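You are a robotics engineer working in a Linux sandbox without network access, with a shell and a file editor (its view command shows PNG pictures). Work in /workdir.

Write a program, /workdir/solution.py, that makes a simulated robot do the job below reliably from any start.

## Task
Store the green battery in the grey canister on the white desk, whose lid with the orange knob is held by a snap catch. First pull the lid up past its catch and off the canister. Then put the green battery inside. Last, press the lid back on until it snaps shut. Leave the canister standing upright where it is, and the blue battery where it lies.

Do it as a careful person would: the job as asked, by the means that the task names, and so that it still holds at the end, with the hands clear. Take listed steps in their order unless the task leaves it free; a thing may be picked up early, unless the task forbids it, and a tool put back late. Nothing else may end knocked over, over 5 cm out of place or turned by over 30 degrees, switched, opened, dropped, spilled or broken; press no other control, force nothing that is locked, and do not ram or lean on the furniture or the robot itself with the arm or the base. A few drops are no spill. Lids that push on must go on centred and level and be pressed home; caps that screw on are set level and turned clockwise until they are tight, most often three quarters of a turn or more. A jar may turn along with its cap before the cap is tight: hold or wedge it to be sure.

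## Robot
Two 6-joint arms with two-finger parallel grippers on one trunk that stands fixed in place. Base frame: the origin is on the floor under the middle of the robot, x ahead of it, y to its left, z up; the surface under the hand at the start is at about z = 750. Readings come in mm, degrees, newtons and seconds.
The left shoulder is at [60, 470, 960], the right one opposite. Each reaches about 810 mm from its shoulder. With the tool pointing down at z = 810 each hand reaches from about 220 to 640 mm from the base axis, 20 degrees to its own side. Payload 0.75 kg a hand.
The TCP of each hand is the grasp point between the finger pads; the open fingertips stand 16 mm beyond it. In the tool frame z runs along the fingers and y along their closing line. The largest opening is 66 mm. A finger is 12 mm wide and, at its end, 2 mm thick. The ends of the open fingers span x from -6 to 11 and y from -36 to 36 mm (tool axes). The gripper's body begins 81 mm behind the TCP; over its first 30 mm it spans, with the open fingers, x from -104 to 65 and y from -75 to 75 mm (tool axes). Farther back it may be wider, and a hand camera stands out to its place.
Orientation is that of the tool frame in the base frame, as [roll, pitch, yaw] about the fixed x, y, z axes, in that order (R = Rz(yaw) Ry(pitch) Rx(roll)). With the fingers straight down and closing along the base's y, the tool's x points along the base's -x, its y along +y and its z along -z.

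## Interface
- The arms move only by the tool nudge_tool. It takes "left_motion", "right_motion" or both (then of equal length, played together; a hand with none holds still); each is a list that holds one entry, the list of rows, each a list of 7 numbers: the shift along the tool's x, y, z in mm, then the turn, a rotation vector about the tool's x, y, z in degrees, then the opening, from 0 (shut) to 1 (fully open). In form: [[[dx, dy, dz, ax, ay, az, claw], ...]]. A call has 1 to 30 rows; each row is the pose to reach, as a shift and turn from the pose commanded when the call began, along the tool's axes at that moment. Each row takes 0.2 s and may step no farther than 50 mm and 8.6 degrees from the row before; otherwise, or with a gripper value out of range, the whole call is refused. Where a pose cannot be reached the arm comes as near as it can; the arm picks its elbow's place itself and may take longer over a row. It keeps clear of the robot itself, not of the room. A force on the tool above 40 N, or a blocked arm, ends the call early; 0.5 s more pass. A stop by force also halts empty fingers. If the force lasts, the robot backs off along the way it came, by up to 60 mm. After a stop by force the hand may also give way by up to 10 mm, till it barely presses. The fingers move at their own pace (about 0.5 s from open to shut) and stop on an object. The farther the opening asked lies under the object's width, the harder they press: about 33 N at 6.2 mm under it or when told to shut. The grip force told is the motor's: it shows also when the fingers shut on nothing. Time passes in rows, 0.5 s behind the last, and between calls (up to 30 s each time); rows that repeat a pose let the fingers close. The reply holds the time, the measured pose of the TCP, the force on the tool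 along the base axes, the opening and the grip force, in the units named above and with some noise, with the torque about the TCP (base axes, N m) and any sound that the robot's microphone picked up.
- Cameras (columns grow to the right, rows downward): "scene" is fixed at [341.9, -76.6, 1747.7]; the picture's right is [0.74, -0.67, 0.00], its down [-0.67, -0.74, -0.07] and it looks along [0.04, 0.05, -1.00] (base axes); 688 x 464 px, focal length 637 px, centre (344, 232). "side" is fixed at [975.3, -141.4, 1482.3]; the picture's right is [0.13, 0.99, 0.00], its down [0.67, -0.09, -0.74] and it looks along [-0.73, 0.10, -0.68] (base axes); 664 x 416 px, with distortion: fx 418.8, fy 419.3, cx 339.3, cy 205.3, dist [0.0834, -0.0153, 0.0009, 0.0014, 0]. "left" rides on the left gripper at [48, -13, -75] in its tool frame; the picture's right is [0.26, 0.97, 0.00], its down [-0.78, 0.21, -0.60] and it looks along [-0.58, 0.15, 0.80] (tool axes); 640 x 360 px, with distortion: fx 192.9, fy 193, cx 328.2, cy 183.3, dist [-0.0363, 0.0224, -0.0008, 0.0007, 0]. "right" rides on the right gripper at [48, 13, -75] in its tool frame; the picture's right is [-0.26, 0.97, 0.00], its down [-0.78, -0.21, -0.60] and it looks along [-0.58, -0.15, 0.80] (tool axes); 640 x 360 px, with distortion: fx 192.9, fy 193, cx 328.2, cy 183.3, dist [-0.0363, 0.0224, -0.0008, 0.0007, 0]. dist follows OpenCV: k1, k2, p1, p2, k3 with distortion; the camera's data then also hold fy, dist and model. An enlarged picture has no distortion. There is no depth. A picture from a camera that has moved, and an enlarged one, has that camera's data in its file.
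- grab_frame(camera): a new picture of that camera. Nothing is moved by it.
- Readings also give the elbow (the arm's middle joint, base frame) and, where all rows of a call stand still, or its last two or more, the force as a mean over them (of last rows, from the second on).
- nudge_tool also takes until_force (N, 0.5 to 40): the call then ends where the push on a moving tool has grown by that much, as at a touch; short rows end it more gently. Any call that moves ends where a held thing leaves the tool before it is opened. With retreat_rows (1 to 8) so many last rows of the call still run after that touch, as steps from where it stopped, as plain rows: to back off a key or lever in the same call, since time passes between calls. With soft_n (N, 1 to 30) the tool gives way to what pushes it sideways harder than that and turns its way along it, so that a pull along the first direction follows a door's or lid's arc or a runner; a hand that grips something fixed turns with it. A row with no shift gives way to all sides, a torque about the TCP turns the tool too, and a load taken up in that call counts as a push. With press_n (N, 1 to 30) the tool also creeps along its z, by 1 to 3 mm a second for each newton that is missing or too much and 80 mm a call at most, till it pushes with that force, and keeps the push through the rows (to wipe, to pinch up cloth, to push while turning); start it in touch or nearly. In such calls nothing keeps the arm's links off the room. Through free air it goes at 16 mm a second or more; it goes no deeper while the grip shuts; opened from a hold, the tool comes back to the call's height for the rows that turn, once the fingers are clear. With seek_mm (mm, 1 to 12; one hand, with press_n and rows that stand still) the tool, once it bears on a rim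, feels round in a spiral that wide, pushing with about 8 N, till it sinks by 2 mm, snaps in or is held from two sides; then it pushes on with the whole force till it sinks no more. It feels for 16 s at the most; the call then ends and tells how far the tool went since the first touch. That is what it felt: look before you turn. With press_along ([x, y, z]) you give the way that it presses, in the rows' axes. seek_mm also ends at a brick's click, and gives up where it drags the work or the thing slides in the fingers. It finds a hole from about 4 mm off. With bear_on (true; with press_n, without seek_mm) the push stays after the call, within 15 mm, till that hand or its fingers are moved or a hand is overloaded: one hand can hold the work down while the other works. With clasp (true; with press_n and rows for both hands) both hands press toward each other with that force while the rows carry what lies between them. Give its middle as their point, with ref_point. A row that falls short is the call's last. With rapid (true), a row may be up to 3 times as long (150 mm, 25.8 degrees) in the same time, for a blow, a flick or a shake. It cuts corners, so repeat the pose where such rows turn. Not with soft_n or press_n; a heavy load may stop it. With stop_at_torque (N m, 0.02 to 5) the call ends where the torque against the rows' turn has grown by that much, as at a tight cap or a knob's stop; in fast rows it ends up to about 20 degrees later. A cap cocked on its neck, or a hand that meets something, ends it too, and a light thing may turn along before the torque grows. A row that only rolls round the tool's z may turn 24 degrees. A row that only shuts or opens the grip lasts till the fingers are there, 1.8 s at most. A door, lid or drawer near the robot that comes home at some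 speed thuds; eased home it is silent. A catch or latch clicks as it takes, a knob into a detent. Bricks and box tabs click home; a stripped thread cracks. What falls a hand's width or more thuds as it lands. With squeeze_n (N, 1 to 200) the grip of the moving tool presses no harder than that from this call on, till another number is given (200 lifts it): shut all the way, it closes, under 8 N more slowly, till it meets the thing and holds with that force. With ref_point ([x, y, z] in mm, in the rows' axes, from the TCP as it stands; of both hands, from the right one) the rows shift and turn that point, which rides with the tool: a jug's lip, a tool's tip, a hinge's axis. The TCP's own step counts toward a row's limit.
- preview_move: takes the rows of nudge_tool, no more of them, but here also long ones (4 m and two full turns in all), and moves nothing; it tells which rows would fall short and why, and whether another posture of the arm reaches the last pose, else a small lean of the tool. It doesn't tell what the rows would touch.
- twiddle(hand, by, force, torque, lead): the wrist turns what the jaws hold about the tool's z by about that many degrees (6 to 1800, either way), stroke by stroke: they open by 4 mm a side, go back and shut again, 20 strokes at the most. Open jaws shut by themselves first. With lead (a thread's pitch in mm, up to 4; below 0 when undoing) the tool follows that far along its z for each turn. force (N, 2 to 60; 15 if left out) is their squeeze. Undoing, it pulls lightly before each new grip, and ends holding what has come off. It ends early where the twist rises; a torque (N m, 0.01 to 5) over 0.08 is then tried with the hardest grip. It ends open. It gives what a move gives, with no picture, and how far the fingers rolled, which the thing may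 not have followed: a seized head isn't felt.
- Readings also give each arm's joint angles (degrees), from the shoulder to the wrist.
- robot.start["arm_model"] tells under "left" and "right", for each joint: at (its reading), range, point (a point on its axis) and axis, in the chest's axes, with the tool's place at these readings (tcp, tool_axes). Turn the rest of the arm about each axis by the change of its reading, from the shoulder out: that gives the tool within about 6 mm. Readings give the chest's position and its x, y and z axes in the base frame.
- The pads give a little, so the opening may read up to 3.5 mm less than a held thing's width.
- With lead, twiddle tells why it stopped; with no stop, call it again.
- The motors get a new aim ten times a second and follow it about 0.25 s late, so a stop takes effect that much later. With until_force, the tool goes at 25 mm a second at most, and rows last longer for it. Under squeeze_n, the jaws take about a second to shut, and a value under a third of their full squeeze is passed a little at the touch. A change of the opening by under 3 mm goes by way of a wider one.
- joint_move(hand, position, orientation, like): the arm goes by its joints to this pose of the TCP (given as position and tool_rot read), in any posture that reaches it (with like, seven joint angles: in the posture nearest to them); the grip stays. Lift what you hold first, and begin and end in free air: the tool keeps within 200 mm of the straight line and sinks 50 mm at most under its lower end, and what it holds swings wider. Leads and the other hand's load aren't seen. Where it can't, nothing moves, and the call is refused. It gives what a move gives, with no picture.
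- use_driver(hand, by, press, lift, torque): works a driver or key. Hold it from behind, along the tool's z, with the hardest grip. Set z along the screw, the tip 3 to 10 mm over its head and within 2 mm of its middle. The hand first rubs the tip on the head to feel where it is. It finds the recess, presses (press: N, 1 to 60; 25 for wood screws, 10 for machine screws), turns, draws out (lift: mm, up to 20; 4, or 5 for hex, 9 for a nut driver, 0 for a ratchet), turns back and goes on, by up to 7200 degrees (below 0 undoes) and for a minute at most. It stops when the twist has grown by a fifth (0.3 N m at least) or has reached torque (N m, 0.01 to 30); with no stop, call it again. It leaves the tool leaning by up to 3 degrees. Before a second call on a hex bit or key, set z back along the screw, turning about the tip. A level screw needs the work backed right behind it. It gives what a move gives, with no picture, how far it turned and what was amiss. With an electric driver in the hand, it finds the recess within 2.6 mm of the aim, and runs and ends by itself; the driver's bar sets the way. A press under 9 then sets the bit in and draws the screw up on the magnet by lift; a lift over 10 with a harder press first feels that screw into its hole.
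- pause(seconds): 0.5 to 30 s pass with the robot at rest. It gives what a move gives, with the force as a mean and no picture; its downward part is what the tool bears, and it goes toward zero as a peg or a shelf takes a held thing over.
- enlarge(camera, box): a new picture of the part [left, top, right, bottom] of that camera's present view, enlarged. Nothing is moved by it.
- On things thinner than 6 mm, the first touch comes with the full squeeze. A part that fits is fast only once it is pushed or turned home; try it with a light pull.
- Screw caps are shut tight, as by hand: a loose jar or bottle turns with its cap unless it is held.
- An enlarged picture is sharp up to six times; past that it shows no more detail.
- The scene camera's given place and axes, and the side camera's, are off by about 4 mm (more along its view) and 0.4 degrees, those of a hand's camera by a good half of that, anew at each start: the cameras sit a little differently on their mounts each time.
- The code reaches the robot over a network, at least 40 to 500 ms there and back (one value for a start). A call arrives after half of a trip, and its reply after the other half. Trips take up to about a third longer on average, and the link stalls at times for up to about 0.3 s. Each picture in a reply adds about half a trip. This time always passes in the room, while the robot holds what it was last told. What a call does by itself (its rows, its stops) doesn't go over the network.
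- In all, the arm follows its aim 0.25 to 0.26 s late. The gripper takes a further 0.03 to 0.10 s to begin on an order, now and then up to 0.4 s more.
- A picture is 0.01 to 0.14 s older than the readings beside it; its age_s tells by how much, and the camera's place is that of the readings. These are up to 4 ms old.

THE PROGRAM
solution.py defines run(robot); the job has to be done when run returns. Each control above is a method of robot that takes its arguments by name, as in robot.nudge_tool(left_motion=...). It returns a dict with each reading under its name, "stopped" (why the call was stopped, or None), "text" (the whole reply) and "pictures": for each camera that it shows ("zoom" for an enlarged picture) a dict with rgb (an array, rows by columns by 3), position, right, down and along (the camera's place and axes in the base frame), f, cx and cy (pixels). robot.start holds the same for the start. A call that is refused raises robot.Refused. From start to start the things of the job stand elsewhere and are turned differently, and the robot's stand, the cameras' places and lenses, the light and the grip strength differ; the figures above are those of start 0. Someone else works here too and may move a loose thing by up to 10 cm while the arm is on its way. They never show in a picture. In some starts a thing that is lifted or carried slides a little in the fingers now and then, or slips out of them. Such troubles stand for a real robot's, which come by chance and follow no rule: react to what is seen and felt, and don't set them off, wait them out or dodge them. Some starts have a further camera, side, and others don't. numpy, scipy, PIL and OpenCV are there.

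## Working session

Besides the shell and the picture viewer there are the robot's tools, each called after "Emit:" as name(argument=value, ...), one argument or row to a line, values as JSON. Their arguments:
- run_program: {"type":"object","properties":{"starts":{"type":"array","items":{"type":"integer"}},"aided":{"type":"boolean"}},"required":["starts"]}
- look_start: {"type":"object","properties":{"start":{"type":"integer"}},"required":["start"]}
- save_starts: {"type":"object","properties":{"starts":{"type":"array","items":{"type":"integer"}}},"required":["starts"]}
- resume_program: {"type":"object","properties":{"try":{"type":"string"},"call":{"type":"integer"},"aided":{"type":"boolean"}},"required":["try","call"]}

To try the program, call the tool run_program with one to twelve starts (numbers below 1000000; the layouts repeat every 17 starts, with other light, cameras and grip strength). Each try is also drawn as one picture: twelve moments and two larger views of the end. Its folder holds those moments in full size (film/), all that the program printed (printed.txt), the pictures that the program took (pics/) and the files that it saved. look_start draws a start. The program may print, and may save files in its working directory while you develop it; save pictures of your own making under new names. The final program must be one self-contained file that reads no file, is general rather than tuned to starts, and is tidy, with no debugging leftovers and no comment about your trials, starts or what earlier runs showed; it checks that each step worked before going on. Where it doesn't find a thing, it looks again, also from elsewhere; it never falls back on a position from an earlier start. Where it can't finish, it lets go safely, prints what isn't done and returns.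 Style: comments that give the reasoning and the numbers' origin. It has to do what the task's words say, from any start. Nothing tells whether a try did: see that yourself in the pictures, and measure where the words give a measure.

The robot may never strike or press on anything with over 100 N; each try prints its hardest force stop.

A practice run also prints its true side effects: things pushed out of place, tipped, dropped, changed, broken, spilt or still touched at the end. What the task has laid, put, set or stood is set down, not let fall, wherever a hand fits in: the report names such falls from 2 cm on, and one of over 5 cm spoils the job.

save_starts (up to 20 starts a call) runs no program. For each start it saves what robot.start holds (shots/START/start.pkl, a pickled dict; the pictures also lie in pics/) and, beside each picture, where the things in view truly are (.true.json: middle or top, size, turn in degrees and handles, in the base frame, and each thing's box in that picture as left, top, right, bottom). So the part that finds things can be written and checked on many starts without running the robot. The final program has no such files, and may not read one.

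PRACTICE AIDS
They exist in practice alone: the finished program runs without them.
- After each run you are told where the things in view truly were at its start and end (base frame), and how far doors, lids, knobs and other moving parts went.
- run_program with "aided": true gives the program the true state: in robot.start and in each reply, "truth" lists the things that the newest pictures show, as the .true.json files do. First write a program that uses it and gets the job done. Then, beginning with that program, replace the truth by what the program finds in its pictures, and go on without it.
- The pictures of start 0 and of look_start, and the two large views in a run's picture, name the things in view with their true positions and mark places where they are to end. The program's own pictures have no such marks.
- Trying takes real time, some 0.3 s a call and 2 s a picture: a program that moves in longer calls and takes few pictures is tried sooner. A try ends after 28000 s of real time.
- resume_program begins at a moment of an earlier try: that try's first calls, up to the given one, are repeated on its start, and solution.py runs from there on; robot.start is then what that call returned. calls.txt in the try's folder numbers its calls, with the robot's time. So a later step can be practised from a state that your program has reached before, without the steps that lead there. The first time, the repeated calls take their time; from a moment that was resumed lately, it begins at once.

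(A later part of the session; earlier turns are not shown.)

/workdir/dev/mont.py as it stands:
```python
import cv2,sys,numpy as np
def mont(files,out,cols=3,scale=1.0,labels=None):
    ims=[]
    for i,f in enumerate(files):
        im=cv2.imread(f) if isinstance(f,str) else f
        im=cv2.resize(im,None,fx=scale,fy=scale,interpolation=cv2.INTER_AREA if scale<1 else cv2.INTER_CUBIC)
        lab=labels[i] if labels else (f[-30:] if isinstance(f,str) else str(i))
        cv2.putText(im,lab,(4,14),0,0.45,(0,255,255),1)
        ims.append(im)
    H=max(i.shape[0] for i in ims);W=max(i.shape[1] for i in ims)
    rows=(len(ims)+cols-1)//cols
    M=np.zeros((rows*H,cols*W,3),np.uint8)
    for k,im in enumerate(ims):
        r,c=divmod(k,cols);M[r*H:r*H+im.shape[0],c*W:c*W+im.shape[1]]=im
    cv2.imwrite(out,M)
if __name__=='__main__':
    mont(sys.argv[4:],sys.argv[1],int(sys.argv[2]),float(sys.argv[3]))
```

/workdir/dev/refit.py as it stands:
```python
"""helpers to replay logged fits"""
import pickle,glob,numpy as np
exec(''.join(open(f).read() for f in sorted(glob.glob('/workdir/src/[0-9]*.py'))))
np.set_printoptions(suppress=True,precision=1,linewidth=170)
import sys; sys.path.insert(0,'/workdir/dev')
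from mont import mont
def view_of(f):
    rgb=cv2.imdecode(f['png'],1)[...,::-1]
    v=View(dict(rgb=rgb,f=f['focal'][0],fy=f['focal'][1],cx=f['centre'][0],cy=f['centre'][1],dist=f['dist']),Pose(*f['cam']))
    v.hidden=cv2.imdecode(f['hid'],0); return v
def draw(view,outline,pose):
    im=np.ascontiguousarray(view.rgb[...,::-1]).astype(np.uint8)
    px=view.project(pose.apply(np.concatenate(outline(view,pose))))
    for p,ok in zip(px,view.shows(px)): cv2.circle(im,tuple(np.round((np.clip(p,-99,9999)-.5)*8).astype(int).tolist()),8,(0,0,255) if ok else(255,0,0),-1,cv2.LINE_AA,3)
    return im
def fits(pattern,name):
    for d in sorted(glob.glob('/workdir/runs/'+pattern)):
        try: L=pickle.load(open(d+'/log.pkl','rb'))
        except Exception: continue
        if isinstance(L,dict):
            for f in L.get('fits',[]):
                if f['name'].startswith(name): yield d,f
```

Emit:
run_program(
  starts=[576023,579024,582025,585026,588027,591028,594029,597030,600031,603032,606033,609034],
)

```text
start 576023: the program ran to its end; ended at 192 s after 127 calls; force stops 0; side effects: none; picture: runs/047_start576023/film.png
truly, at the start (base frame, mm): canister middle [337.0, 0.0, 817.0], turned 5.0 degrees; aa battery middle [547.0, 20.0, 757.0], turned -176.0 degrees; lid middle [337.0, 0.0, 893.0], turned 5.0 degrees; aa battery middle [333.0, -169.0, 757.0], turned -45.0 degrees
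truly, at the end (base frame, mm): canister middle [340.0, 4.0, 817.0], turned 3.0 degrees; aa battery middle [334.0, 15.0, 761.0], turned 117.0 degrees; lid middle [340.0, 4.0, 893.0], turned 4.0 degrees; aa battery middle [333.0, -169.0, 757.0], turned -45.0 degrees
truly, parts that move: esc key slides from 0 (shut) to 2 (open) mm: -0 at the start, -0 to -0 on the way, -0 at the end; caps key slides from 0 (shut) to 2 (open) mm: -0 at the start, -0 to -0 on the way, -0 at the end; tab key slides from 0 (shut) to 2 (open) mm: -0 at the start, -0 to -0 on the way, -0 at the end; shift key slides from 0 (shut) to 2 (open) mm: -0 at the start, -0 to -0 on the way, -0 at the end; one key slides from 0 (shut) to 2 (open) mm: -0 at the start, -0 to -0 on the way, -0 at the end; letter q key slides from 0 (shut) to 2 (open) mm: -0 at the start, -0 to -0 on the way, -0 at the end; ctrl key slides from 0 (shut) to 2 (open) mm: -0 at the start, -0 to -0 on the way, -0 at the end; letter a key slides from 0 (shut) to 2 (open) mm: -0 at the start, -0 to -0 on the way, -0 at the end
Done: the green battery is in the canister and the lid has snapped shut.

start 579024: the program ran to its end; ended at 317 s after 201 calls; force stops 0; side effects: none; picture: runs/047_start579024/film.png
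truly, at the start (base frame, mm): canister middle [383.0, -63.0, 817.0], turned 46.0 degrees; aa battery middle [562.0, 39.0, 757.0], turned -162.0 degrees; lid middle [383.0, -63.0, 893.0], turned 46.0 degrees; aa battery middle [337.0, -165.0, 757.0], turned -45.0 degrees
truly, at the end (base frame, mm): canister middle [385.0, -56.0, 817.0], turned 48.0 degrees; aa battery middle [374.0, -65.0, 761.0], turned 64.0 degrees; lid middle [385.0, -56.0, 893.0], turned 46.0 degrees; aa battery middle [337.0, -165.0, 757.0], turned -45.0 degrees
truly, parts that move: ctrl key slides from 0 (shut) to 2 (open) mm: -0 at the start, -0 to -0 on the way, -0 at the end; shift key slides from 0 (shut) to 2 (open) mm: -0 at the start, -0 to -0 on the way, -0 at the end; caps key slides from 0 (shut) to 2 (open) mm: -0 at the start, -0 to -0 on the way, -0 at the end; tab key slides from 0 (shut) to 2 (open) mm: -0 at the start, -0 to -0 on the way, -0 at the end; esc key slides from 0 (shut) to 2 (open) mm: -0 at the start, -0 to -0 on the way, -0 at the end; alt key slides from 0 (shut) to 2 (open) mm: -0 at the start, -0 to -0 on the way, -0 at the end; letter a key slides from 0 (shut) to 2 (open) mm: -0 at the start, -0 to -0 on the way, -0 at the end; letter z key slides from 0 (shut) to 2 (open) mm: -0 at the start, -0 to -0 on the way, -0 at the end
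Done: the green battery is in the canister and the lid has snapped shut.

start 582025: the program ran to its end; ended at 177 s after 128 calls; force stops 0; side effects: none; picture: runs/047_start582025/film.png
truly, at the start (base frame, mm): canister middle [328.0, -89.0, 817.0], turned 129.0 degrees; aa battery middle [518.0, -49.0, 757.0], turned 111.0 degrees; lid middle [328.0, -89.0, 893.0], turned 129.0 degrees; aa battery middle [328.0, -246.0, 757.0], turned -45.0 degrees
truly, at the end (base frame, mm): canister middle [330.0, -89.0, 817.0], turned 129.0 degrees; aa battery middle [319.0, -104.0, 761.0], turned 57.0 degrees; lid middle [330.0, -89.0, 893.0], turned 128.0 degrees; aa battery middle [328.0, -246.0, 757.0], turned -45.0 degrees
truly, parts that move: ctrl key slides from 0 (shut) to 2 (open) mm: -0 at the start, -0 to -0 on the way, -0 at the end; shift key slides from 0 (shut) to 2 (open) mm: -0 at the start, -0 to -0 on the way, -0 at the end; caps key slides from 0 (shut) to 2 (open) mm: -0 at the start, -0 to -0 on the way, -0 at the end; tab key slides from 0 (shut) to 2 (open) mm: -0 at the start, -0 to -0 on the way, -0 at the end; esc key slides from 0 (shut) to 2 (open) mm: -0 at the start, -0 to -0 on the way, -0 at the end; alt key slides from 0 (shut) to 2 (open) mm: -0 at the start, -0 to -0 on the way, -0 at the end; letter a key slides from 0 (shut) to 2 (open) mm: -0 at the start, -0 to -0 on the way, -0 at the end; one key slides from 0 (shut) to 2 (open) mm: -0 at the start, -0 to -0 on the way, -0 at the end
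Done: the green battery is in the canister and the lid has snapped shut.

start 585026: the program ran to its end; ended at 159 s after 125 calls; force stops 0; side effects: none; picture: runs/047_start585026/film.png
truly, at the start (base frame, mm): canister middle [327.0, -132.0, 817.0], turned 21.0 degrees; aa battery middle [531.0, -57.0, 757.0], turned -14.0 degrees; lid middle [327.0, -132.0, 893.0], turned 21.0 degrees; aa battery middle [353.0, -313.0, 757.0], turned -45.0 degrees
truly, at the end (base frame, mm): canister middle [328.0, -123.0, 817.0], turned 23.0 degrees; aa battery middle [331.0, -118.0, 761.0], turned 55.0 degrees; lid middle [328.0, -123.0, 893.0], turned 21.0 degrees; aa battery middle [353.0, -313.0, 757.0], turned -45.0 degrees
truly, parts that move: ctrl key slides from 0 (shut) to 2 (open) mm: -0 at the start, -0 to -0 on the way, -0 at the end; caps key slides from 0 (shut) to 2 (open) mm: -0 at the start, -0 to -0 on the way, -0 at the end; shift key slides from 0 (shut) to 2 (open) mm: -0 at the start, -0 to -0 on the way, -0 at the end; tab key slides from 0 (shut) to 2 (open) mm: -0 at the start, -0 to -0 on the way, -0 at the end; esc key slides from 0 (shut) to 2 (open) mm: -0 at the start, -0 to -0 on the way, -0 at the end; one key slides from 0 (shut) to 2 (open) mm: -0 at the start, -0 to -0 on the way, -0 at the end; alt key slides from 0 (shut) to 2 (open) mm: -0 at the start, -0 to -0 on the way, -0 at the end; letter a key slides from 0 (shut) to 2 (open) mm: -0 at the start, -0 to -0 on the way, -0 at the end
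Done: the green battery is in the canister and the lid has snapped shut.

start 588027: the program ran to its end; ended at 172 s after 130 calls; force stops 0; side effects: none; picture: runs/047_start588027/film.png
truly, at the start (base frame, mm): canister middle [313.0, -38.0, 817.0], turned 88.0 degrees; aa battery middle [525.0, -17.0, 757.0], turned 67.0 degrees; lid middle [313.0, -38.0, 893.0], turned 88.0 degrees; aa battery middle [233.0, -264.0, 757.0], turned -45.0 degrees
truly, at the end (base frame, mm): canister middle [319.0, -42.0, 817.0], turned 88.0 degrees; aa battery middle [304.0, -52.0, 761.0], turned 53.0 degrees; aa battery middle [233.0, -264.0, 757.0], turned -45.0 degrees; lid middle [318.0, -42.0, 892.0], turned 87.0 degrees
truly, parts that move: ctrl key slides from 0 (shut) to 2 (open) mm: -0 at the start, -0 to -0 on the way, -0 at the end; shift key slides from 0 (shut) to 2 (open) mm: -0 at the start, -0 to -0 on the way, -0 at the end; caps key slides from 0 (shut) to 2 (open) mm: -0 at the start, -0 to -0 on the way, -0 at the end; tab key slides from 0 (shut) to 2 (open) mm: -0 at the start, -0 to -0 on the way, -0 at the end; esc key slides from 0 (shut) to 2 (open) mm: -0 at the start, -0 to -0 on the way, -0 at the end; alt key slides from 0 (shut) to 2 (open) mm: -0 at the start, -0 to -0 on the way, -0 at the end; letter a key slides from 0 (shut) to 2 (open) mm: -0 at the start, -0 to -0 on the way, -0 at the end; letter z key slides from 0 (shut) to 2 (open) mm: -0 at the start, -0 to -0 on the way, -0 at the end
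Done: the green battery is in the canister and the lid has snapped shut.

start 591028: the program ran to its end; ended at 180 s after 126 calls; force stops 0; side effects: none; picture: runs/047_start591028/film.png
truly, at the start (base frame, mm): canister middle [469.0, 57.0, 817.0], turned -174.0 degrees; aa battery middle [582.0, 136.0, 757.0], turned 134.0 degrees; lid middle [469.0, 57.0, 893.0], turned -174.0 degrees; aa battery middle [337.0, -166.0, 757.0], turned -45.0 degrees
truly, at the end (base frame, mm): canister middle [470.0, 57.0, 817.0], turned -174.0 degrees; aa battery middle [455.0, 72.0, 761.0], turned 133.0 degrees; aa battery middle [337.0, -166.0, 757.0], turned -45.0 degrees; lid middle [470.0, 57.0, 893.0], turned -174.0 degrees
Done: the green battery is in the canister and the lid has snapped shut.

start 594029: the program ran to its end; ended at 211 s after 159 calls; force stops 0; side effects: none; picture: runs/047_start594029/film.png
truly, at the start (base frame, mm): canister middle [327.0, -106.0, 817.0], turned 113.0 degrees; aa battery middle [452.0, -33.0, 757.0], turned -112.0 degrees; lid middle [327.0, -106.0, 893.0], turned 113.0 degrees; aa battery middle [258.0, -244.0, 757.0], turned -45.0 degrees
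truly, at the end (base frame, mm): canister middle [329.0, -104.0, 817.0], turned 113.0 degrees; aa battery middle [319.0, -116.0, 761.0], turned 58.0 degrees; lid middle [329.0, -104.0, 893.0], turned 113.0 degrees; aa battery middle [258.0, -244.0, 757.0], turned -45.0 degrees
truly, parts that move: ctrl key slides from 0 (shut) to 2 (open) mm: -0 at the start, -0 to -0 on the way, -0 at the end
Done: the green battery is in the canister and the lid has snapped shut.

start 597030: the program ran to its end; ended at 162 s after 134 calls; force stops 0; side effects: none; picture: runs/047_start597030/film.png
truly, at the start (base frame, mm): canister middle [352.0, -73.0, 817.0], turned -138.0 degrees; aa battery middle [521.0, -68.0, 757.0], turned 31.0 degrees; lid middle [352.0, -73.0, 893.0], turned -138.0 degrees; aa battery middle [358.0, -318.0, 757.0], turned -45.0 degrees
truly, at the end (base frame, mm): canister middle [353.0, -70.0, 817.0], turned -138.0 degrees; lid middle [353.0, -70.0, 893.0], turned -141.0 degrees; aa battery middle [358.0, -318.0, 757.0], turned -45.0 degrees
truly, parts that move: ctrl key slides from 0 (shut) to 2 (open) mm: -0 at the start, -0 to -0 on the way, -0 at the end; shift key slides from 0 (shut) to 2 (open) mm: -0 at the start, -0 to -0 on the way, -0 at the end; caps key slides from 0 (shut) to 2 (open) mm: -0 at the start, -0 to -0 on the way, -0 at the end; tab key slides from 0 (shut) to 2 (open) mm: -0 at the start, -0 to -0 on the way, -0 at the end; esc key slides from 0 (shut) to 2 (open) mm: -0 at the start, -0 to -0 on the way, -0 at the end; letter a key slides from 0 (shut) to 2 (open) mm: -0 at the start, -0 to -0 on the way, -0 at the end; one key slides from 0 (shut) to 2 (open) mm: -0 at the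 start, -0 to -0 on the way, -0 at the end; letter q key slides from 0 (shut) to 2 (open) mm: -0 at the start, -0 to -0 on the way, -0 at the end
Trouble: the green battery does not show in the canister.
Done: the green battery is in the canister and the lid has snapped shut.

start 600031: the program ran to its end; ended at 174 s after 125 calls; force stops 0; side effects: none; picture: runs/047_start600031/film.png
truly, at the start (base frame, mm): canister middle [358.0, -113.0, 817.0], turned -139.0 degrees; aa battery middle [632.0, -138.0, 757.0], turned -7.0 degrees; lid middle [358.0, -113.0, 893.0], turned -139.0 degrees; aa battery middle [353.0, -243.0, 757.0], turned -45.0 degrees
truly, at the end (base frame, mm): canister middle [357.0, -109.0, 817.0], turned -138.0 degrees; aa battery middle [351.0, -112.0, 761.0], turned 52.0 degrees; lid middle [357.0, -109.0, 893.0], turned -138.0 degrees; aa battery middle [353.0, -243.0, 757.0], turned -45.0 degrees
truly, parts that move: ctrl key slides from 0 (shut) to 2 (open) mm: -0 at the start, -0 to -0 on the way, -0 at the end; shift key slides from 0 (shut) to 2 (open) mm: -0 at the start, -0 to -0 on the way, -0 at the end; caps key slides from 0 (shut) to 2 (open) mm: -0 at the start, -0 to -0 on the way, -0 at the end; tab key slides from 0 (shut) to 2 (open) mm: -0 at the start, -0 to -0 on the way, -0 at the end; alt key slides from 0 (shut) to 2 (open) mm: -0 at the start, -0 to -0 on the way, -0 at the end; esc key slides from 0 (shut) to 2 (open) mm: -0 at the start, -0 to -0 on the way, -0 at the end; letter z key slides from 0 (shut) to 2 (open) mm: -0 at the start, -0 to -0 on the way, -0 at the end; letter a key slides from 0 (shut) to 2 (open) mm: -0 at the start, -0 to -0 on the way,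 -0 at the end
Done: the green battery is in the canister and the lid has snapped shut.

start 603032: the program ran to its end; ended at 174 s after 123 calls; force stops 0; side effects: none; picture: runs/047_start603032/film.png
truly, at the start (base frame, mm): canister middle [294.0, -86.0, 817.0], turned -98.0 degrees; aa battery middle [488.0, -18.0, 757.0], turned -169.0 degrees; lid middle [294.0, -86.0, 893.0], turned -98.0 degrees; aa battery middle [267.0, -235.0, 757.0], turned -45.0 degrees
truly, at the end (base frame, mm): canister middle [296.0, -82.0, 817.0], turned -97.0 degrees; aa battery middle [303.0, -73.0, 761.0], turned -121.0 degrees; lid middle [296.0, -82.0, 893.0], turned -97.0 degrees; aa battery middle [267.0, -235.0, 757.0], turned -45.0 degrees
truly, parts that move: ctrl key slides from 0 (shut) to 2 (open) mm: -0 at the start, -0 to -0 on the way, -0 at the end; caps key slides from 0 (shut) to 2 (open) mm: -0 at the start, -0 to -0 on the way, -0 at the end; tab key slides from 0 (shut) to 2 (open) mm: -0 at the start, -0 to -0 on the way, -0 at the end; esc key slides from 0 (shut) to 2 (open) mm: -0 at the start, -0 to -0 on the way, -0 at the end
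Done: the green battery is in the canister and the lid has snapped shut.

start 606033: the program ran to its end; ended at 199 s after 122 calls; force stops 0; side effects: none; picture: runs/047_start606033/film.png
truly, at the start (base frame, mm): canister middle [433.0, -62.0, 817.0], turned -67.0 degrees; aa battery middle [592.0, -67.0, 757.0], turned -172.0 degrees; lid middle [433.0, -62.0, 893.0], turned -67.0 degrees; aa battery middle [259.0, -290.0, 757.0], turned -45.0 degrees
truly, at the end (base frame, mm): canister middle [435.0, -61.0, 817.0], turned -68.0 degrees; aa battery middle [438.0, -56.0, 761.0], turned -130.0 degrees; aa battery middle [259.0, -290.0, 757.0], turned -45.0 degrees; lid middle [435.0, -61.0, 893.0], turned -70.0 degrees
truly, parts that move: ctrl key slides from 0 (shut) to 2 (open) mm: -0 at the start, -0 to -0 on the way, -0 at the end; shift key slides from 0 (shut) to 2 (open) mm: -0 at the start, -0 to -0 on the way, -0 at the end; caps key slides from 0 (shut) to 2 (open) mm: -0 at the start, -0 to -0 on the way, -0 at the end; tab key slides from 0 (shut) to 2 (open) mm: -0 at the start, -0 to -0 on the way, -0 at the end; esc key slides from 0 (shut) to 2 (open) mm: -0 at the start, -0 to -0 on the way, -0 at the end
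Done: the green battery is in the canister and the lid has snapped shut.

start 609034: the program ran to its end; ended at 159 s after 127 calls; force stops 0; side effects: none; picture: runs/047_start609034/film.png
truly, at the start (base frame, mm): canister middle [315.0, -18.0, 817.0], turned -149.0 degrees; aa battery middle [557.0, 107.0, 757.0], turned -113.0 degrees; lid middle [315.0, -18.0, 893.0], turned -149.0 degrees; aa battery middle [202.0, -163.0, 757.0], turned -45.0 degrees
truly, at the end (base frame, mm): canister middle [317.0, -16.0, 817.0], turned -149.0 degrees; aa battery middle [321.0, -17.0, 761.0], turned -65.0 degrees; aa battery middle [202.0, -163.0, 757.0], turned -45.0 degrees; lid middle [317.0, -16.0, 893.0], turned -150.0 degrees
Done: the green battery is in the canister and the lid has snapped shut.
```

```bash
cd /workdir; P=runs/047_start597030/pics; ls $P | grep png | sed -n 30,50p | tr '\n' ' '; cat src/1_vision.py
```

```text
086_zoom.png 087_zoom.png 089_zoom.png 091_zoom.png 099_zoom.png 103_scene.png 104_zoom.png 105_zoom.png 106_zoom.png 107_scene.png 108_side.png 109_scene.png 110_zoom.png 111_zoom.png 112_zoom.png 115_zoom.png 116_zoom.png 117_zoom.png 119_zoom.png 122_zoom.png 123_right.png # ---------------------------------------------------------------- pictures

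def camera_pose(picture):
    axes = np.column_stack([picture[k] for k in ("right", "down", "along")])
    return Pose(picture["position"], Rotation.from_matrix(axes).as_matrix())      # the given axes are rounded


class View:
    """A picture together with its camera; `pose` overrides the camera's given place."""

    def __init__(self, picture, pose=None):
        self.rgb = picture["rgb"].astype(np.float32)
        self.pose = pose or camera_pose(picture)
        self.focal = np.array([picture["f"], picture.get("fy", picture["f"])])
        self.centre = np.array([picture["cx"], picture["cy"]])
        self.dist = np.array(picture.get("dist", np.zeros(5)), float)
        self.size = np.array(self.rgb.shape[1::-1])
        self.hidden = np.zeros(self.rgb.shape[:2], np.uint8)

    def project(self, points):
        local = self.pose.inverse().apply(points)
        x, y = (local[..., k] / np.maximum(local[..., 2], 1.0) for k in (0, 1))
        k1, k2, p1, p2, k3 = self.dist
        r2 = np.minimum(x * x + y * y, 5.0)       # the lens model holds only inside the picture
        gain = 1 + r2 * (k1 + r2 * (k2 + r2 * k3))
        bent = [x * gain + 2 * p1 * x * y + p2 * (r2 + 2 * x * x),
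                y * gain + 2 * p2 * x * y + p1 * (r2 + 2 * y * y)]
        return np.stack(bent, -1) * self.focal + self.centre

    def rays(self, pixels):
        bent = ((np.asarray(pixels, float) - self.centre) / self.focal).reshape(-1, 1, 2)
        flat = cv2.undistortPoints(bent, np.eye(3), self.dist).reshape(-1, 2)
        return unit(np.c_[flat, np.ones(len(flat))] @ self.pose.R.T)

    def on_level(self, pixels, z):
        rays = self.rays(pixels)
        return self.pose.p + rays * ((z - self.pose.p[2]) / np.minimum(rays[:, 2:], -1e-3))

    def shows(self, pixels):
        inside = np.all((pixels > 2) & (pixels < self.size - 2), axis=-1)
        index = np.clip(pixels, 0, self.size - 1).astype(int)
        return inside & (self.hidden[index[..., 1], index[..., 0]] == 0)

    def hide(self, points, all_but=False):
        """Leave out what the convex body with these corners covers, or all but that."""
        hull = cv2.convexHull(np.clip(self.project(points), -2e4, 2e4).astype(np.int32))
        self.hidden |= cv2.fillConvexPoly(np.zeros_like(self.hidden), hull, 1) != all_but

    def box_round(self, points):
        """A box for `enlarge` that holds these points, at most the six times that stay sharp."""
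        pixels = np.clip(self.project(points), 0, self.size)
        low, high = pixels.min(0), pixels.max(0)
        half = np.clip(((high - low) / self.size).max(), 1 / 6, 1) * self.size / 2
        middle = np.clip((low + high) / 2, half, self.size - half)
        return [int(round(v)) for v in (*(middle - half), *(middle + half))]

    def level_grid(self, middle, span, cell):
        """Points of a level square round `middle`, and their pixels."""
        steps = np.arange(-span, span + cell / 2, cell)
        x, y = np.meshgrid(steps, steps)
        points = middle + np.stack([x, y, 0 * x], -1)
        return points, self.project(points)

    def tint(self, colour):
        """How orange, green or blue each pixel is, with the light's cast taken out."""
        smooth = cv2.GaussianBlur(self.rgb, (0, 0), 0.7)
        some = smooth[::4, ::4].reshape(-1, 3)
        white = np.median(some[some.sum(1) >= np.median(some.sum(1))], axis=0) + 1
        r, g, b = np.moveaxis(smooth * white.mean() / white, -1, 0)
        excess = {"orange": np.minimum(r - b, 3 * (r - g)) / 2,
                  "green": g - np.maximum(r, b), "blue": b - np.maximum(r, g)}[colour]
        return excess / (r + g + b + 40)          # the 40 keeps the grain of dark parts out

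    def blobs(self, colour, faint=0.055):
        """Pixels of each clear patch of that colour, out to where it gets `faint`, the largest first.

        Glints and lettering part a patch, so pieces within its own width of it belong to it.
        """
        tint = self.tint(colour)
        mask = cv2.morphologyEx((tint > faint).astype(np.uint8), cv2.MORPH_CLOSE, np.ones((5, 5), np.uint8))
        count, labels = cv2.connectedComponents(mask)
        clear = np.bincount(labels[tint > 0.055], minlength=count)
        pieces = [np.argwhere(labels == k)[:, ::-1] + 0.5 for k in range(1, count) if clear[k] >= 12]
        groups = []
        for piece in sorted(pieces, key=len, reverse=True):
            near = [group for group in groups if length(group[0] - piece.mean(0)).min() < np.sqrt(len(group[0]))]
            if near:
                near[0].append(piece)
            else:
                groups.append([piece])
        return [np.vstack(group) for group in groups]


class Camera:
    def __init__(self, robot, name):
        self.robot, self.name = robot, name
        self.first = robot.start["pictures"][name]

    def shoot(self, points, pose=None):
        """The whole picture, or one enlarged round these points as seen from `pose`."""
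        if points is None:
            return self.robot.grab_frame(camera=self.name)["pictures"][self.name]
        box = View(self.first, pose).box_round(points)
        return self.robot.enlarge(camera=self.name, box=box)["pictures"]["zoom"]

    def look(self, points=None):
        return View(self.shoot(points))


def sample(image, pixels):
    x, y = ((pixels[..., k] - 0.5).astype(np.float32) for k in (0, 1))
    return cv2.remap(image, x, y, cv2.INTER_LINEAR, borderMode=cv2.BORDER_REPLICATE)


def lathe(profile, count=96):
    """Points on the circles (radius, height) of a round body."""
    angle = np.linspace(0, 2 * np.pi, count, endpoint=False)
    return np.concatenate([np.c_[r * np.cos(angle), r * np.sin(angle), np.full(count, z)] for r, z in profile])


def ball(middle, radius):
    return middle + radius * lathe([(0, -1), (0.7, -0.7), (1, 0), (0.7, 0.7), (0, 1)], 12)


# An outline is a function of a view and of the thing's pose.  It gives the
# curves that show as edges from there, as points in the thing's own frame.

def silhouette(view, pose, points, count):
    pixels = view.project(pose.apply(points))
    hull = cv2.convexHull(pixels.astype(np.float32), returnPoints=False).ravel()
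    hull = np.r_[hull, hull[0]]
    along = np.r_[0, np.cumsum(length(np.diff(pixels[hull], axis=0)))]
    even = np.linspace(0, along[-1], count, endpoint=False)
    return np.column_stack([np.interp(even, along, points[hull, k]) for k in range(3)])


def lid_outline(view, pose):
    return [silhouette(view, pose, lathe(LID_PROFILE), 140), silhouette(view, pose, lathe(KNOB_PROFILE), 50)]


def rim_outline(view, pose):
    return [lathe([(RIM_RADIUS, 0.0)], 160)]


def sleeve_ends(view, pose):
    """The arcs at which a battery's sleeve ends, short of its sides, where the gloss drowns its colour."""
    eye = pose.inverse().apply(view.pose.p)
    half = np.arccos(min(CELL_RADIUS / max(length(eye[:2]), 1e-6), 0.99))
    angle = np.arctan2(eye[1], eye[0]) + 0.85 * np.linspace(-half, half, 14)
    arc = CELL_RADIUS * np.c_[np.cos(angle), np.sin(angle), 0 * angle]
    return [arc + UP * end for end in SLEEVE]


def cell_outline(view, pose):
    body = lathe([(CELL_RADIUS, -CELL_LENGTH / 2), (CELL_RADIUS, CELL_LENGTH / 2)], 48)
    return [silhouette(view, pose, body, 100)] + sleeve_ends(view, pose)


def cell_end_outline(view, pose):
    return [lathe([(CELL_RADIUS, 0.0)], 40)]


def finger_section(side, opening, back, margin=0.0):
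    """Corners of a finger's cross-section, `back` mm from its tip.

    The fingers are wedges; the slopes are read off their outline in pictures.
    """
    xs = (TIP_X[0] - 0.36 * back - margin, TIP_X[1] + 0.22 * back + margin)
    ys = (opening / 2 + 0.10 * back - margin, opening / 2 + 1.8 + 0.45 * back + margin)
    return np.array([[x, side * y, TIP_Z - back] for x in xs for y in ys])


def fingers_outline(view, pose):
    curves = []
    for side in (-1, 1):
        tip, near, far = (finger_section(side, OPEN, back) for back in (0, 1, 32))
        curves += [np.linspace(near[k], far[k], 14) for k in (0, 3)]
        curves.append(np.linspace(tip[0], tip[2], 12)[1:-1])
    return curves


def fit_outline(view, outline, guess, shift, tilt):
    """Move `guess` until the outline lies on edges of the picture.

    `shift` (mm) and `tilt` (degrees) say how far off the guess may be.  Returns
    the pose and the share of the visible outline that has an edge under it.
    Glints and shadows make edges too, so the first rounds let random handfuls
    of edges vote for a pose; the later ones refine it on the nearest edges.
    """
    image = 100 * np.log(cv2.GaussianBlur(view.rgb, (0, 0), 0.7) + 60)   # contrast, not brightness
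    spread = np.r_[np.full(3, shift), np.full(2, tilt)]
    random = np.random.default_rng(0)
    pose, share = guess, 0.0

    def moved(step):
        step = step * spread
        return Pose(pose.p + step[:3], pose.R @ turn([*step[3:], 0]))

    for scope in (2.0, 0.7, 0, 0, 0):
        curves = outline(view, pose)
        points = np.concatenate(curves)
        pixels = view.project(pose.apply(points))
        along = unit(np.concatenate([np.gradient(view.project(pose.apply(c)), axis=0) for c in curves]))
        seen = view.shows(pixels)
        if seen.sum() < 20:
            return pose, 0.0
        points, pixels, along = points[seen], pixels[seen], along[seen]
        across = along[:, ::-1] * [1, -1]
        slope = np.column_stack([np.sum((view.project(moved(0.01 * e).apply(points)) - pixels) * across, 1) / 0.01
                                 for e in np.eye(5)])

        # Edge strength across the outline, every quarter pixel, averaged a little along it.
        reach = int(np.clip(scope * np.median(length(slope)), 5, 70))
        offsets = np.arange(-4 * reach, 4 * reach + 1) / 4
        line = pixels[:, None] + across[:, None] * offsets[:, None]
        profile = np.mean([sample(image, line + k * along[:, None]) for k in (-1.5, 0, 1.5)], axis=0)
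        strength = 4 * length(ndimage.gaussian_filter1d(profile, 2.5, axis=1, order=1))
        edge = (strength == ndimage.maximum_filter1d(strength, 13, axis=1)) & (strength > 1.5) & view.shows(line)
        edge[:, [0, -1]] = False
        weight = edge * strength / (strength + 4)     # a very strong edge counts no more than a clear one
        if edge.sum() < 10:
            return pose, 0.0

        if scope:
            rows, columns = np.nonzero(edge)
            odds = weight[rows, columns] ** 3
            pick = random.choice(len(rows), (3000, 5), p=odds / odds.sum())
            a, b = slope[rows[pick]], offsets[columns[pick]]
            a[::2, 3:] = 0                            # handfuls of three hit more often
            at = a.transpose(0, 2, 1)
            steps = np.linalg.solve(at @ a + 0.3 * np.eye(5), at @ b[..., None])[..., 0]
            steps[0] = 0
            reward = ndimage.grey_dilation(weight, structure=-(np.arange(-10, 11)[None] / 10.0) ** 2)
            reward[:, [0, -1]] = 0
            index = np.clip(np.round(4 * (steps @ slope.T + reach)), 0, len(offsets) - 1).astype(int)
            votes = reward[np.arange(len(points)), index].mean(1) - 0.004 * np.sum(steps ** 2, 1)
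            step = steps[votes.argmax()]
        else:
            step = np.zeros(5)

        for tolerance in (2.0, 1.0, 0.5):
            gap = np.abs(offsets - (slope @ step)[:, None])
            pull = weight / (1 + (gap / tolerance) ** 2) ** 2
            best = pull.argmax(1)
            weighted = slope * pull.max(1)[:, None]
            step = np.linalg.solve(weighted.T @ slope + np.eye(5), weighted.T @ offsets[best])
        share = float(np.mean((edge & (gap < 1.0)).any(1)))
        pose = moved(step)
    return pose, share


def find_ring(view, middle, radius, span):
    """The middle of the level circle of that radius that shows best within `span` of `middle`."""
    points, pixels = view.level_grid(middle, span + radius + 5, 1.0)
    grey = sample(100 * np.log(cv2.GaussianBlur(view.rgb.mean(2), (0, 0), 1.0) + 60), pixels)
    down, right = np.gradient(grey)
    # Squaring the gradient drops its sign: the ring may be lighter or darker than what is behind it.
    edges = (right + 1j * down) ** 2 * view.shows(pixels)
    edges /= np.abs(edges) + 2.0
    steps = np.arange(-int(radius) - 5, int(radius) + 6)
    spoke = steps[None] + 1j * steps[:, None]
    ring = np.exp(-((np.abs(spoke) - radius) / 2.0) ** 2 - 2j * np.angle(spoke))
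    score = fftconvolve(edges, ring, mode="same").real
    score[length(points - middle) > span] = -np.inf
    return points[np.unravel_index(score.argmax(), score.shape)]


def find_patches(view, colour, z, long, wide):
    """Middle and direction of each patch of that colour that, at height z, looks that long and wide."""
    found = []
    for pixels in view.blobs(colour):
        points = view.on_level(pixels, z)
        sight = view.on_level(pixels.mean(0), z)[0] - view.pose.p
        spread = np.linalg.eigvalsh(np.cov(view.rays(pixels).T))[1:]
        size = length(sight) * np.sqrt(12 * np.maximum(spread, 0))    # the sides of a rectangle that spreads so
        if long[0] < size[1] < long[1] and wide[0] < size[0] < wide[1] and sight[2] < -20:
            smear = sight[:2] / sight[2] * size[0] / 4    # its thickness draws it out along a slanting sight
            axes = np.linalg.eigh(np.cov(points[:, :2].T) - np.outer(smear, smear))[1]
            found.append((view.pose.p + sight, np.r_[axes[:, 1], 0]))
    return found


def find_knobs(view, heights):
    """Where the lid would lie at each of these heights, for each orange patch of its knob's size."""
    return [Pose(p - UP * KNOB_Z)
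            for z in heights for p, _ in find_patches(view, "orange", z + KNOB_Z, (12, 36), (8, 28))]


def shows_cell_inside(view, rim):
    """Whether the green battery shows in the canister: by its sleeve or, standing on end, as a small disc."""
    patches = find_patches(view, "green", FLOOR_Z + CELL_RADIUS, (12, 56), (4, 24))
    if any(length((place - rim)[:2]) < RIM_RADIUS for place, _ in patches):
        return True
    view.hide(rim + lathe([(RIM_RADIUS - 3, 0)]), all_but=True)
    end = find_ring(view, at_height(rim, FLOOR_Z + CELL_LENGTH), CELL_RADIUS, RIM_RADIUS - CELL_RADIUS)
    # Grain alone may put edges under 0.7 of so small an outline.
    return fit_outline(view, cell_end_outline, Pose(end), 2.0, 2.0)[1] > 0.9


# Each of these gives the thing's pose, or None where the view does not show it.

def best_fit(view, outline, guesses, shift, tilt, least=0.55):
    """Chance edges cover less than half of an outline, hence the `least` share."""
    fits = [fit_outline(view, outline, guess, shift, tilt) for guess in guesses]
    pose, share = max(fits, key=lambda fit: fit[1], default=(None, 0))
    return pose if share > least else None


def find_lid(view, heights, shift, tilt):
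    """The lid, found by its knob, with its lower edge near one of these heights."""
    return best_fit(view, lid_outline, find_knobs(view, heights), shift, tilt)


def find_rim(view, near, span, tilt):
    """The canister's rim.  The shadow inside it makes a ring too, so the expected place is tried as well."""
    return best_fit(view, rim_outline, [Pose(find_ring(view, near, RIM_RADIUS, span)), Pose(near)], 4.0, tilt)


def find_cell(view, colour, near):
    """The battery of that colour nearest to `near`, roughly: by its sleeve alone."""
    cells = [Pose(p, swing(UP, axis)) for p, axis in find_patches(view, colour, CELL_Z, (12, 56), (6, 24))]
    return min(cells, key=lambda cell: length(cell.p - near), default=None)


def fit_cell(view, guess, tilt):
    """The green battery, exactly; the guess need only have about its direction, either way round."""
    blobs = view.blobs("green", 0.022)            # its gloss makes part of it pale
    if not blobs:
        return None
    patch = cv2.convexHull(blobs[0].astype(np.float32))

    def sleeve(cell):
        return cv2.convexHull(view.project(cell.apply(np.vstack(sleeve_ends(view, cell)))).astype(np.float32))

    def sight_and_size(hull):
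        moments = cv2.moments(hull)
        area = max(moments["m00"], 1.0)
        return view.rays([moments["m10"] / area, moments["m01"] / area])[0], np.sqrt(area)

    def onto_patch(cell, scale):
        """Move it till its sleeve has the patch's middle, and `scale` times its size."""
        sight, size = sight_and_size(patch)
        for _ in range(6):
            own_sight, own_size = sight_and_size(sleeve(cell))
            away = swing(own_sight, sight) @ (cell.p - view.pose.p)
            cell = Pose(view.pose.p + away * np.clip(own_size / size / scale, 0.9, 1.1), cell.R)
        return cell

    def overlap(cell):
        common = cv2.intersectConvexConvex(sleeve(cell), patch)[0]
        return common / max(cv2.contourArea(sleeve(cell)) + cv2.contourArea(patch) - common, 1.0)

    guesses = [onto_patch(Pose(guess.p, guess.R @ about_y(flip)), scale)
               for flip in (0, 180) for scale in (0.97, 1.02, 1.08)]
    fits = [fit_outline(view, cell_outline, cell, 3.0, tilt) for cell in guesses + [guess]]
    score, cell = max(((share + overlap(cell), cell) for cell, share in fits), key=lambda fit: fit[0])
    return cell if score > 1.25 else None
```

```bash
cd /workdir; P=runs/047_start597030/pics; python3 dev/mont.py /tmp/m.png 3 0.7 $P/099_zoom.png $P/105_zoom.png $P/106_zoom.png; cat dev/build.sh; cat dev/desks.py | head -40; cat dev/ed.py; ls dev
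```

```text
#!/bin/bash
cd /workdir; if [ "$1" = final ]; then cat src/[0-9]*.py > solution.py; else cat src/[0-9]*.py "$@" dev/wrap.py > solution.py; fi; python3 -m py_compile solution.py && python3 -m pyflakes solution.py 2>/dev/null; wc -l solution.py
exec(open('dev/refit.py').read())
import json,os
from PIL import Image
class R: pass
def pic(f):
    d=json.load(open(f[:-4]+'.json')); d['rgb']=np.array(Image.open(f).convert('RGB')); return d
_r=R(); _r.start=pickle.load(open('shots/0/start.pkl','rb'))
def inputs(run):
    """scene view, hand view and room as they were when the desk was mapped"""
    fs=[f for f in sorted(glob.glob(run+'/pics/*.png')) if '/000_' not in f]
    k=next(i for i,f in enumerate(fs) if f.endswith(('left.png','right.png')))
    assert fs[k-1].endswith('scene.png') and fs[k-2].endswith('scene.png')
    v=View(pic(fs[k-1])); hp=pic(fs[k])
    arms=[Arm(_r,'left',[]),Arm(_r,'right',[])]; room=Room(arms)
    lid=find_lid(View(pic(fs[1])),[RIM_Z-SKIRT],5,5); c=find_cell(v,'green',lid.p)
    room.lid=Pose(at_height(lid.p,RIM_Z-SKIRT)); room.can=room.lid.p+UP*SKIRT; room.green=c; room.blue=find_cell(v,'blue',room.can)
    a=arms[fs[k].endswith('right.png')]; a.reading=camera_pose(hp)@a.mount.inverse(); a.camera.shoot=lambda *x:hp; h=a.look()
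    for a in arms: a.aim=a.rest.copy()
    return v,h,room
def desk_image(s,v,h):
    px=v.project(s.points)
    im=np.where(v.shows(px)[...,None],sample(v.rgb,px),0.8*sample(h.rgb,h.project(s.points)))[...,::-1].astype(np.uint8).copy(); im[s.room>0,0]//=2
    return im[::-1]
def sub(f,a,b):
    f='/workdir/'+f; s=open(f).read(); assert s.count(a)==1,(f,a,s.count(a)); open(f,'w').write(s.replace(a,b))
def between(f,a,b,new):
    f='/workdir/'+f; s=open(f).read(); assert s.count(a)==1,(a,s.count(a)); i=s.index(a); j=s.index(b,i+1) if b else len(s); open(f,'w').write(s[:i]+new+s[j:])
build.sh
desks.py
deskviews.pkl
e1.py
e2.py
e3.py
e4.py
e5.py
ed.py
grips.py
hist.py
lib0.py
mont.py
mv.py
p1.py
p10.py
p11.py
p12.py
p2.py
p3.py
p4.py
p5.py
p6.py
p7.py
p8.py
p9.py
plot.py
refit.py
rooms.py
t1.py
t10.py
t11.py
t12.py
t13.py
t14.py
t15.py
t16.py
t17.py
t18.py
t19.py
t2.py
t20.py
t21.py
t22.py
t23.py
t24.py
t25.py
t26.py
t27.py
t28.py
t29.py
t3.py
t30.py
t4.py
t5.py
t6.py
t7.py
t8.py
t9.py
tr.sh
vis0.py
wrap.py
x1.py
x_drop.py
x_hold.py
x_hook.py
x_mount.py
x_moved.py
x_nocut.py
x_noside.py
x_park.py
x_slip.py
x_slip2.py
```

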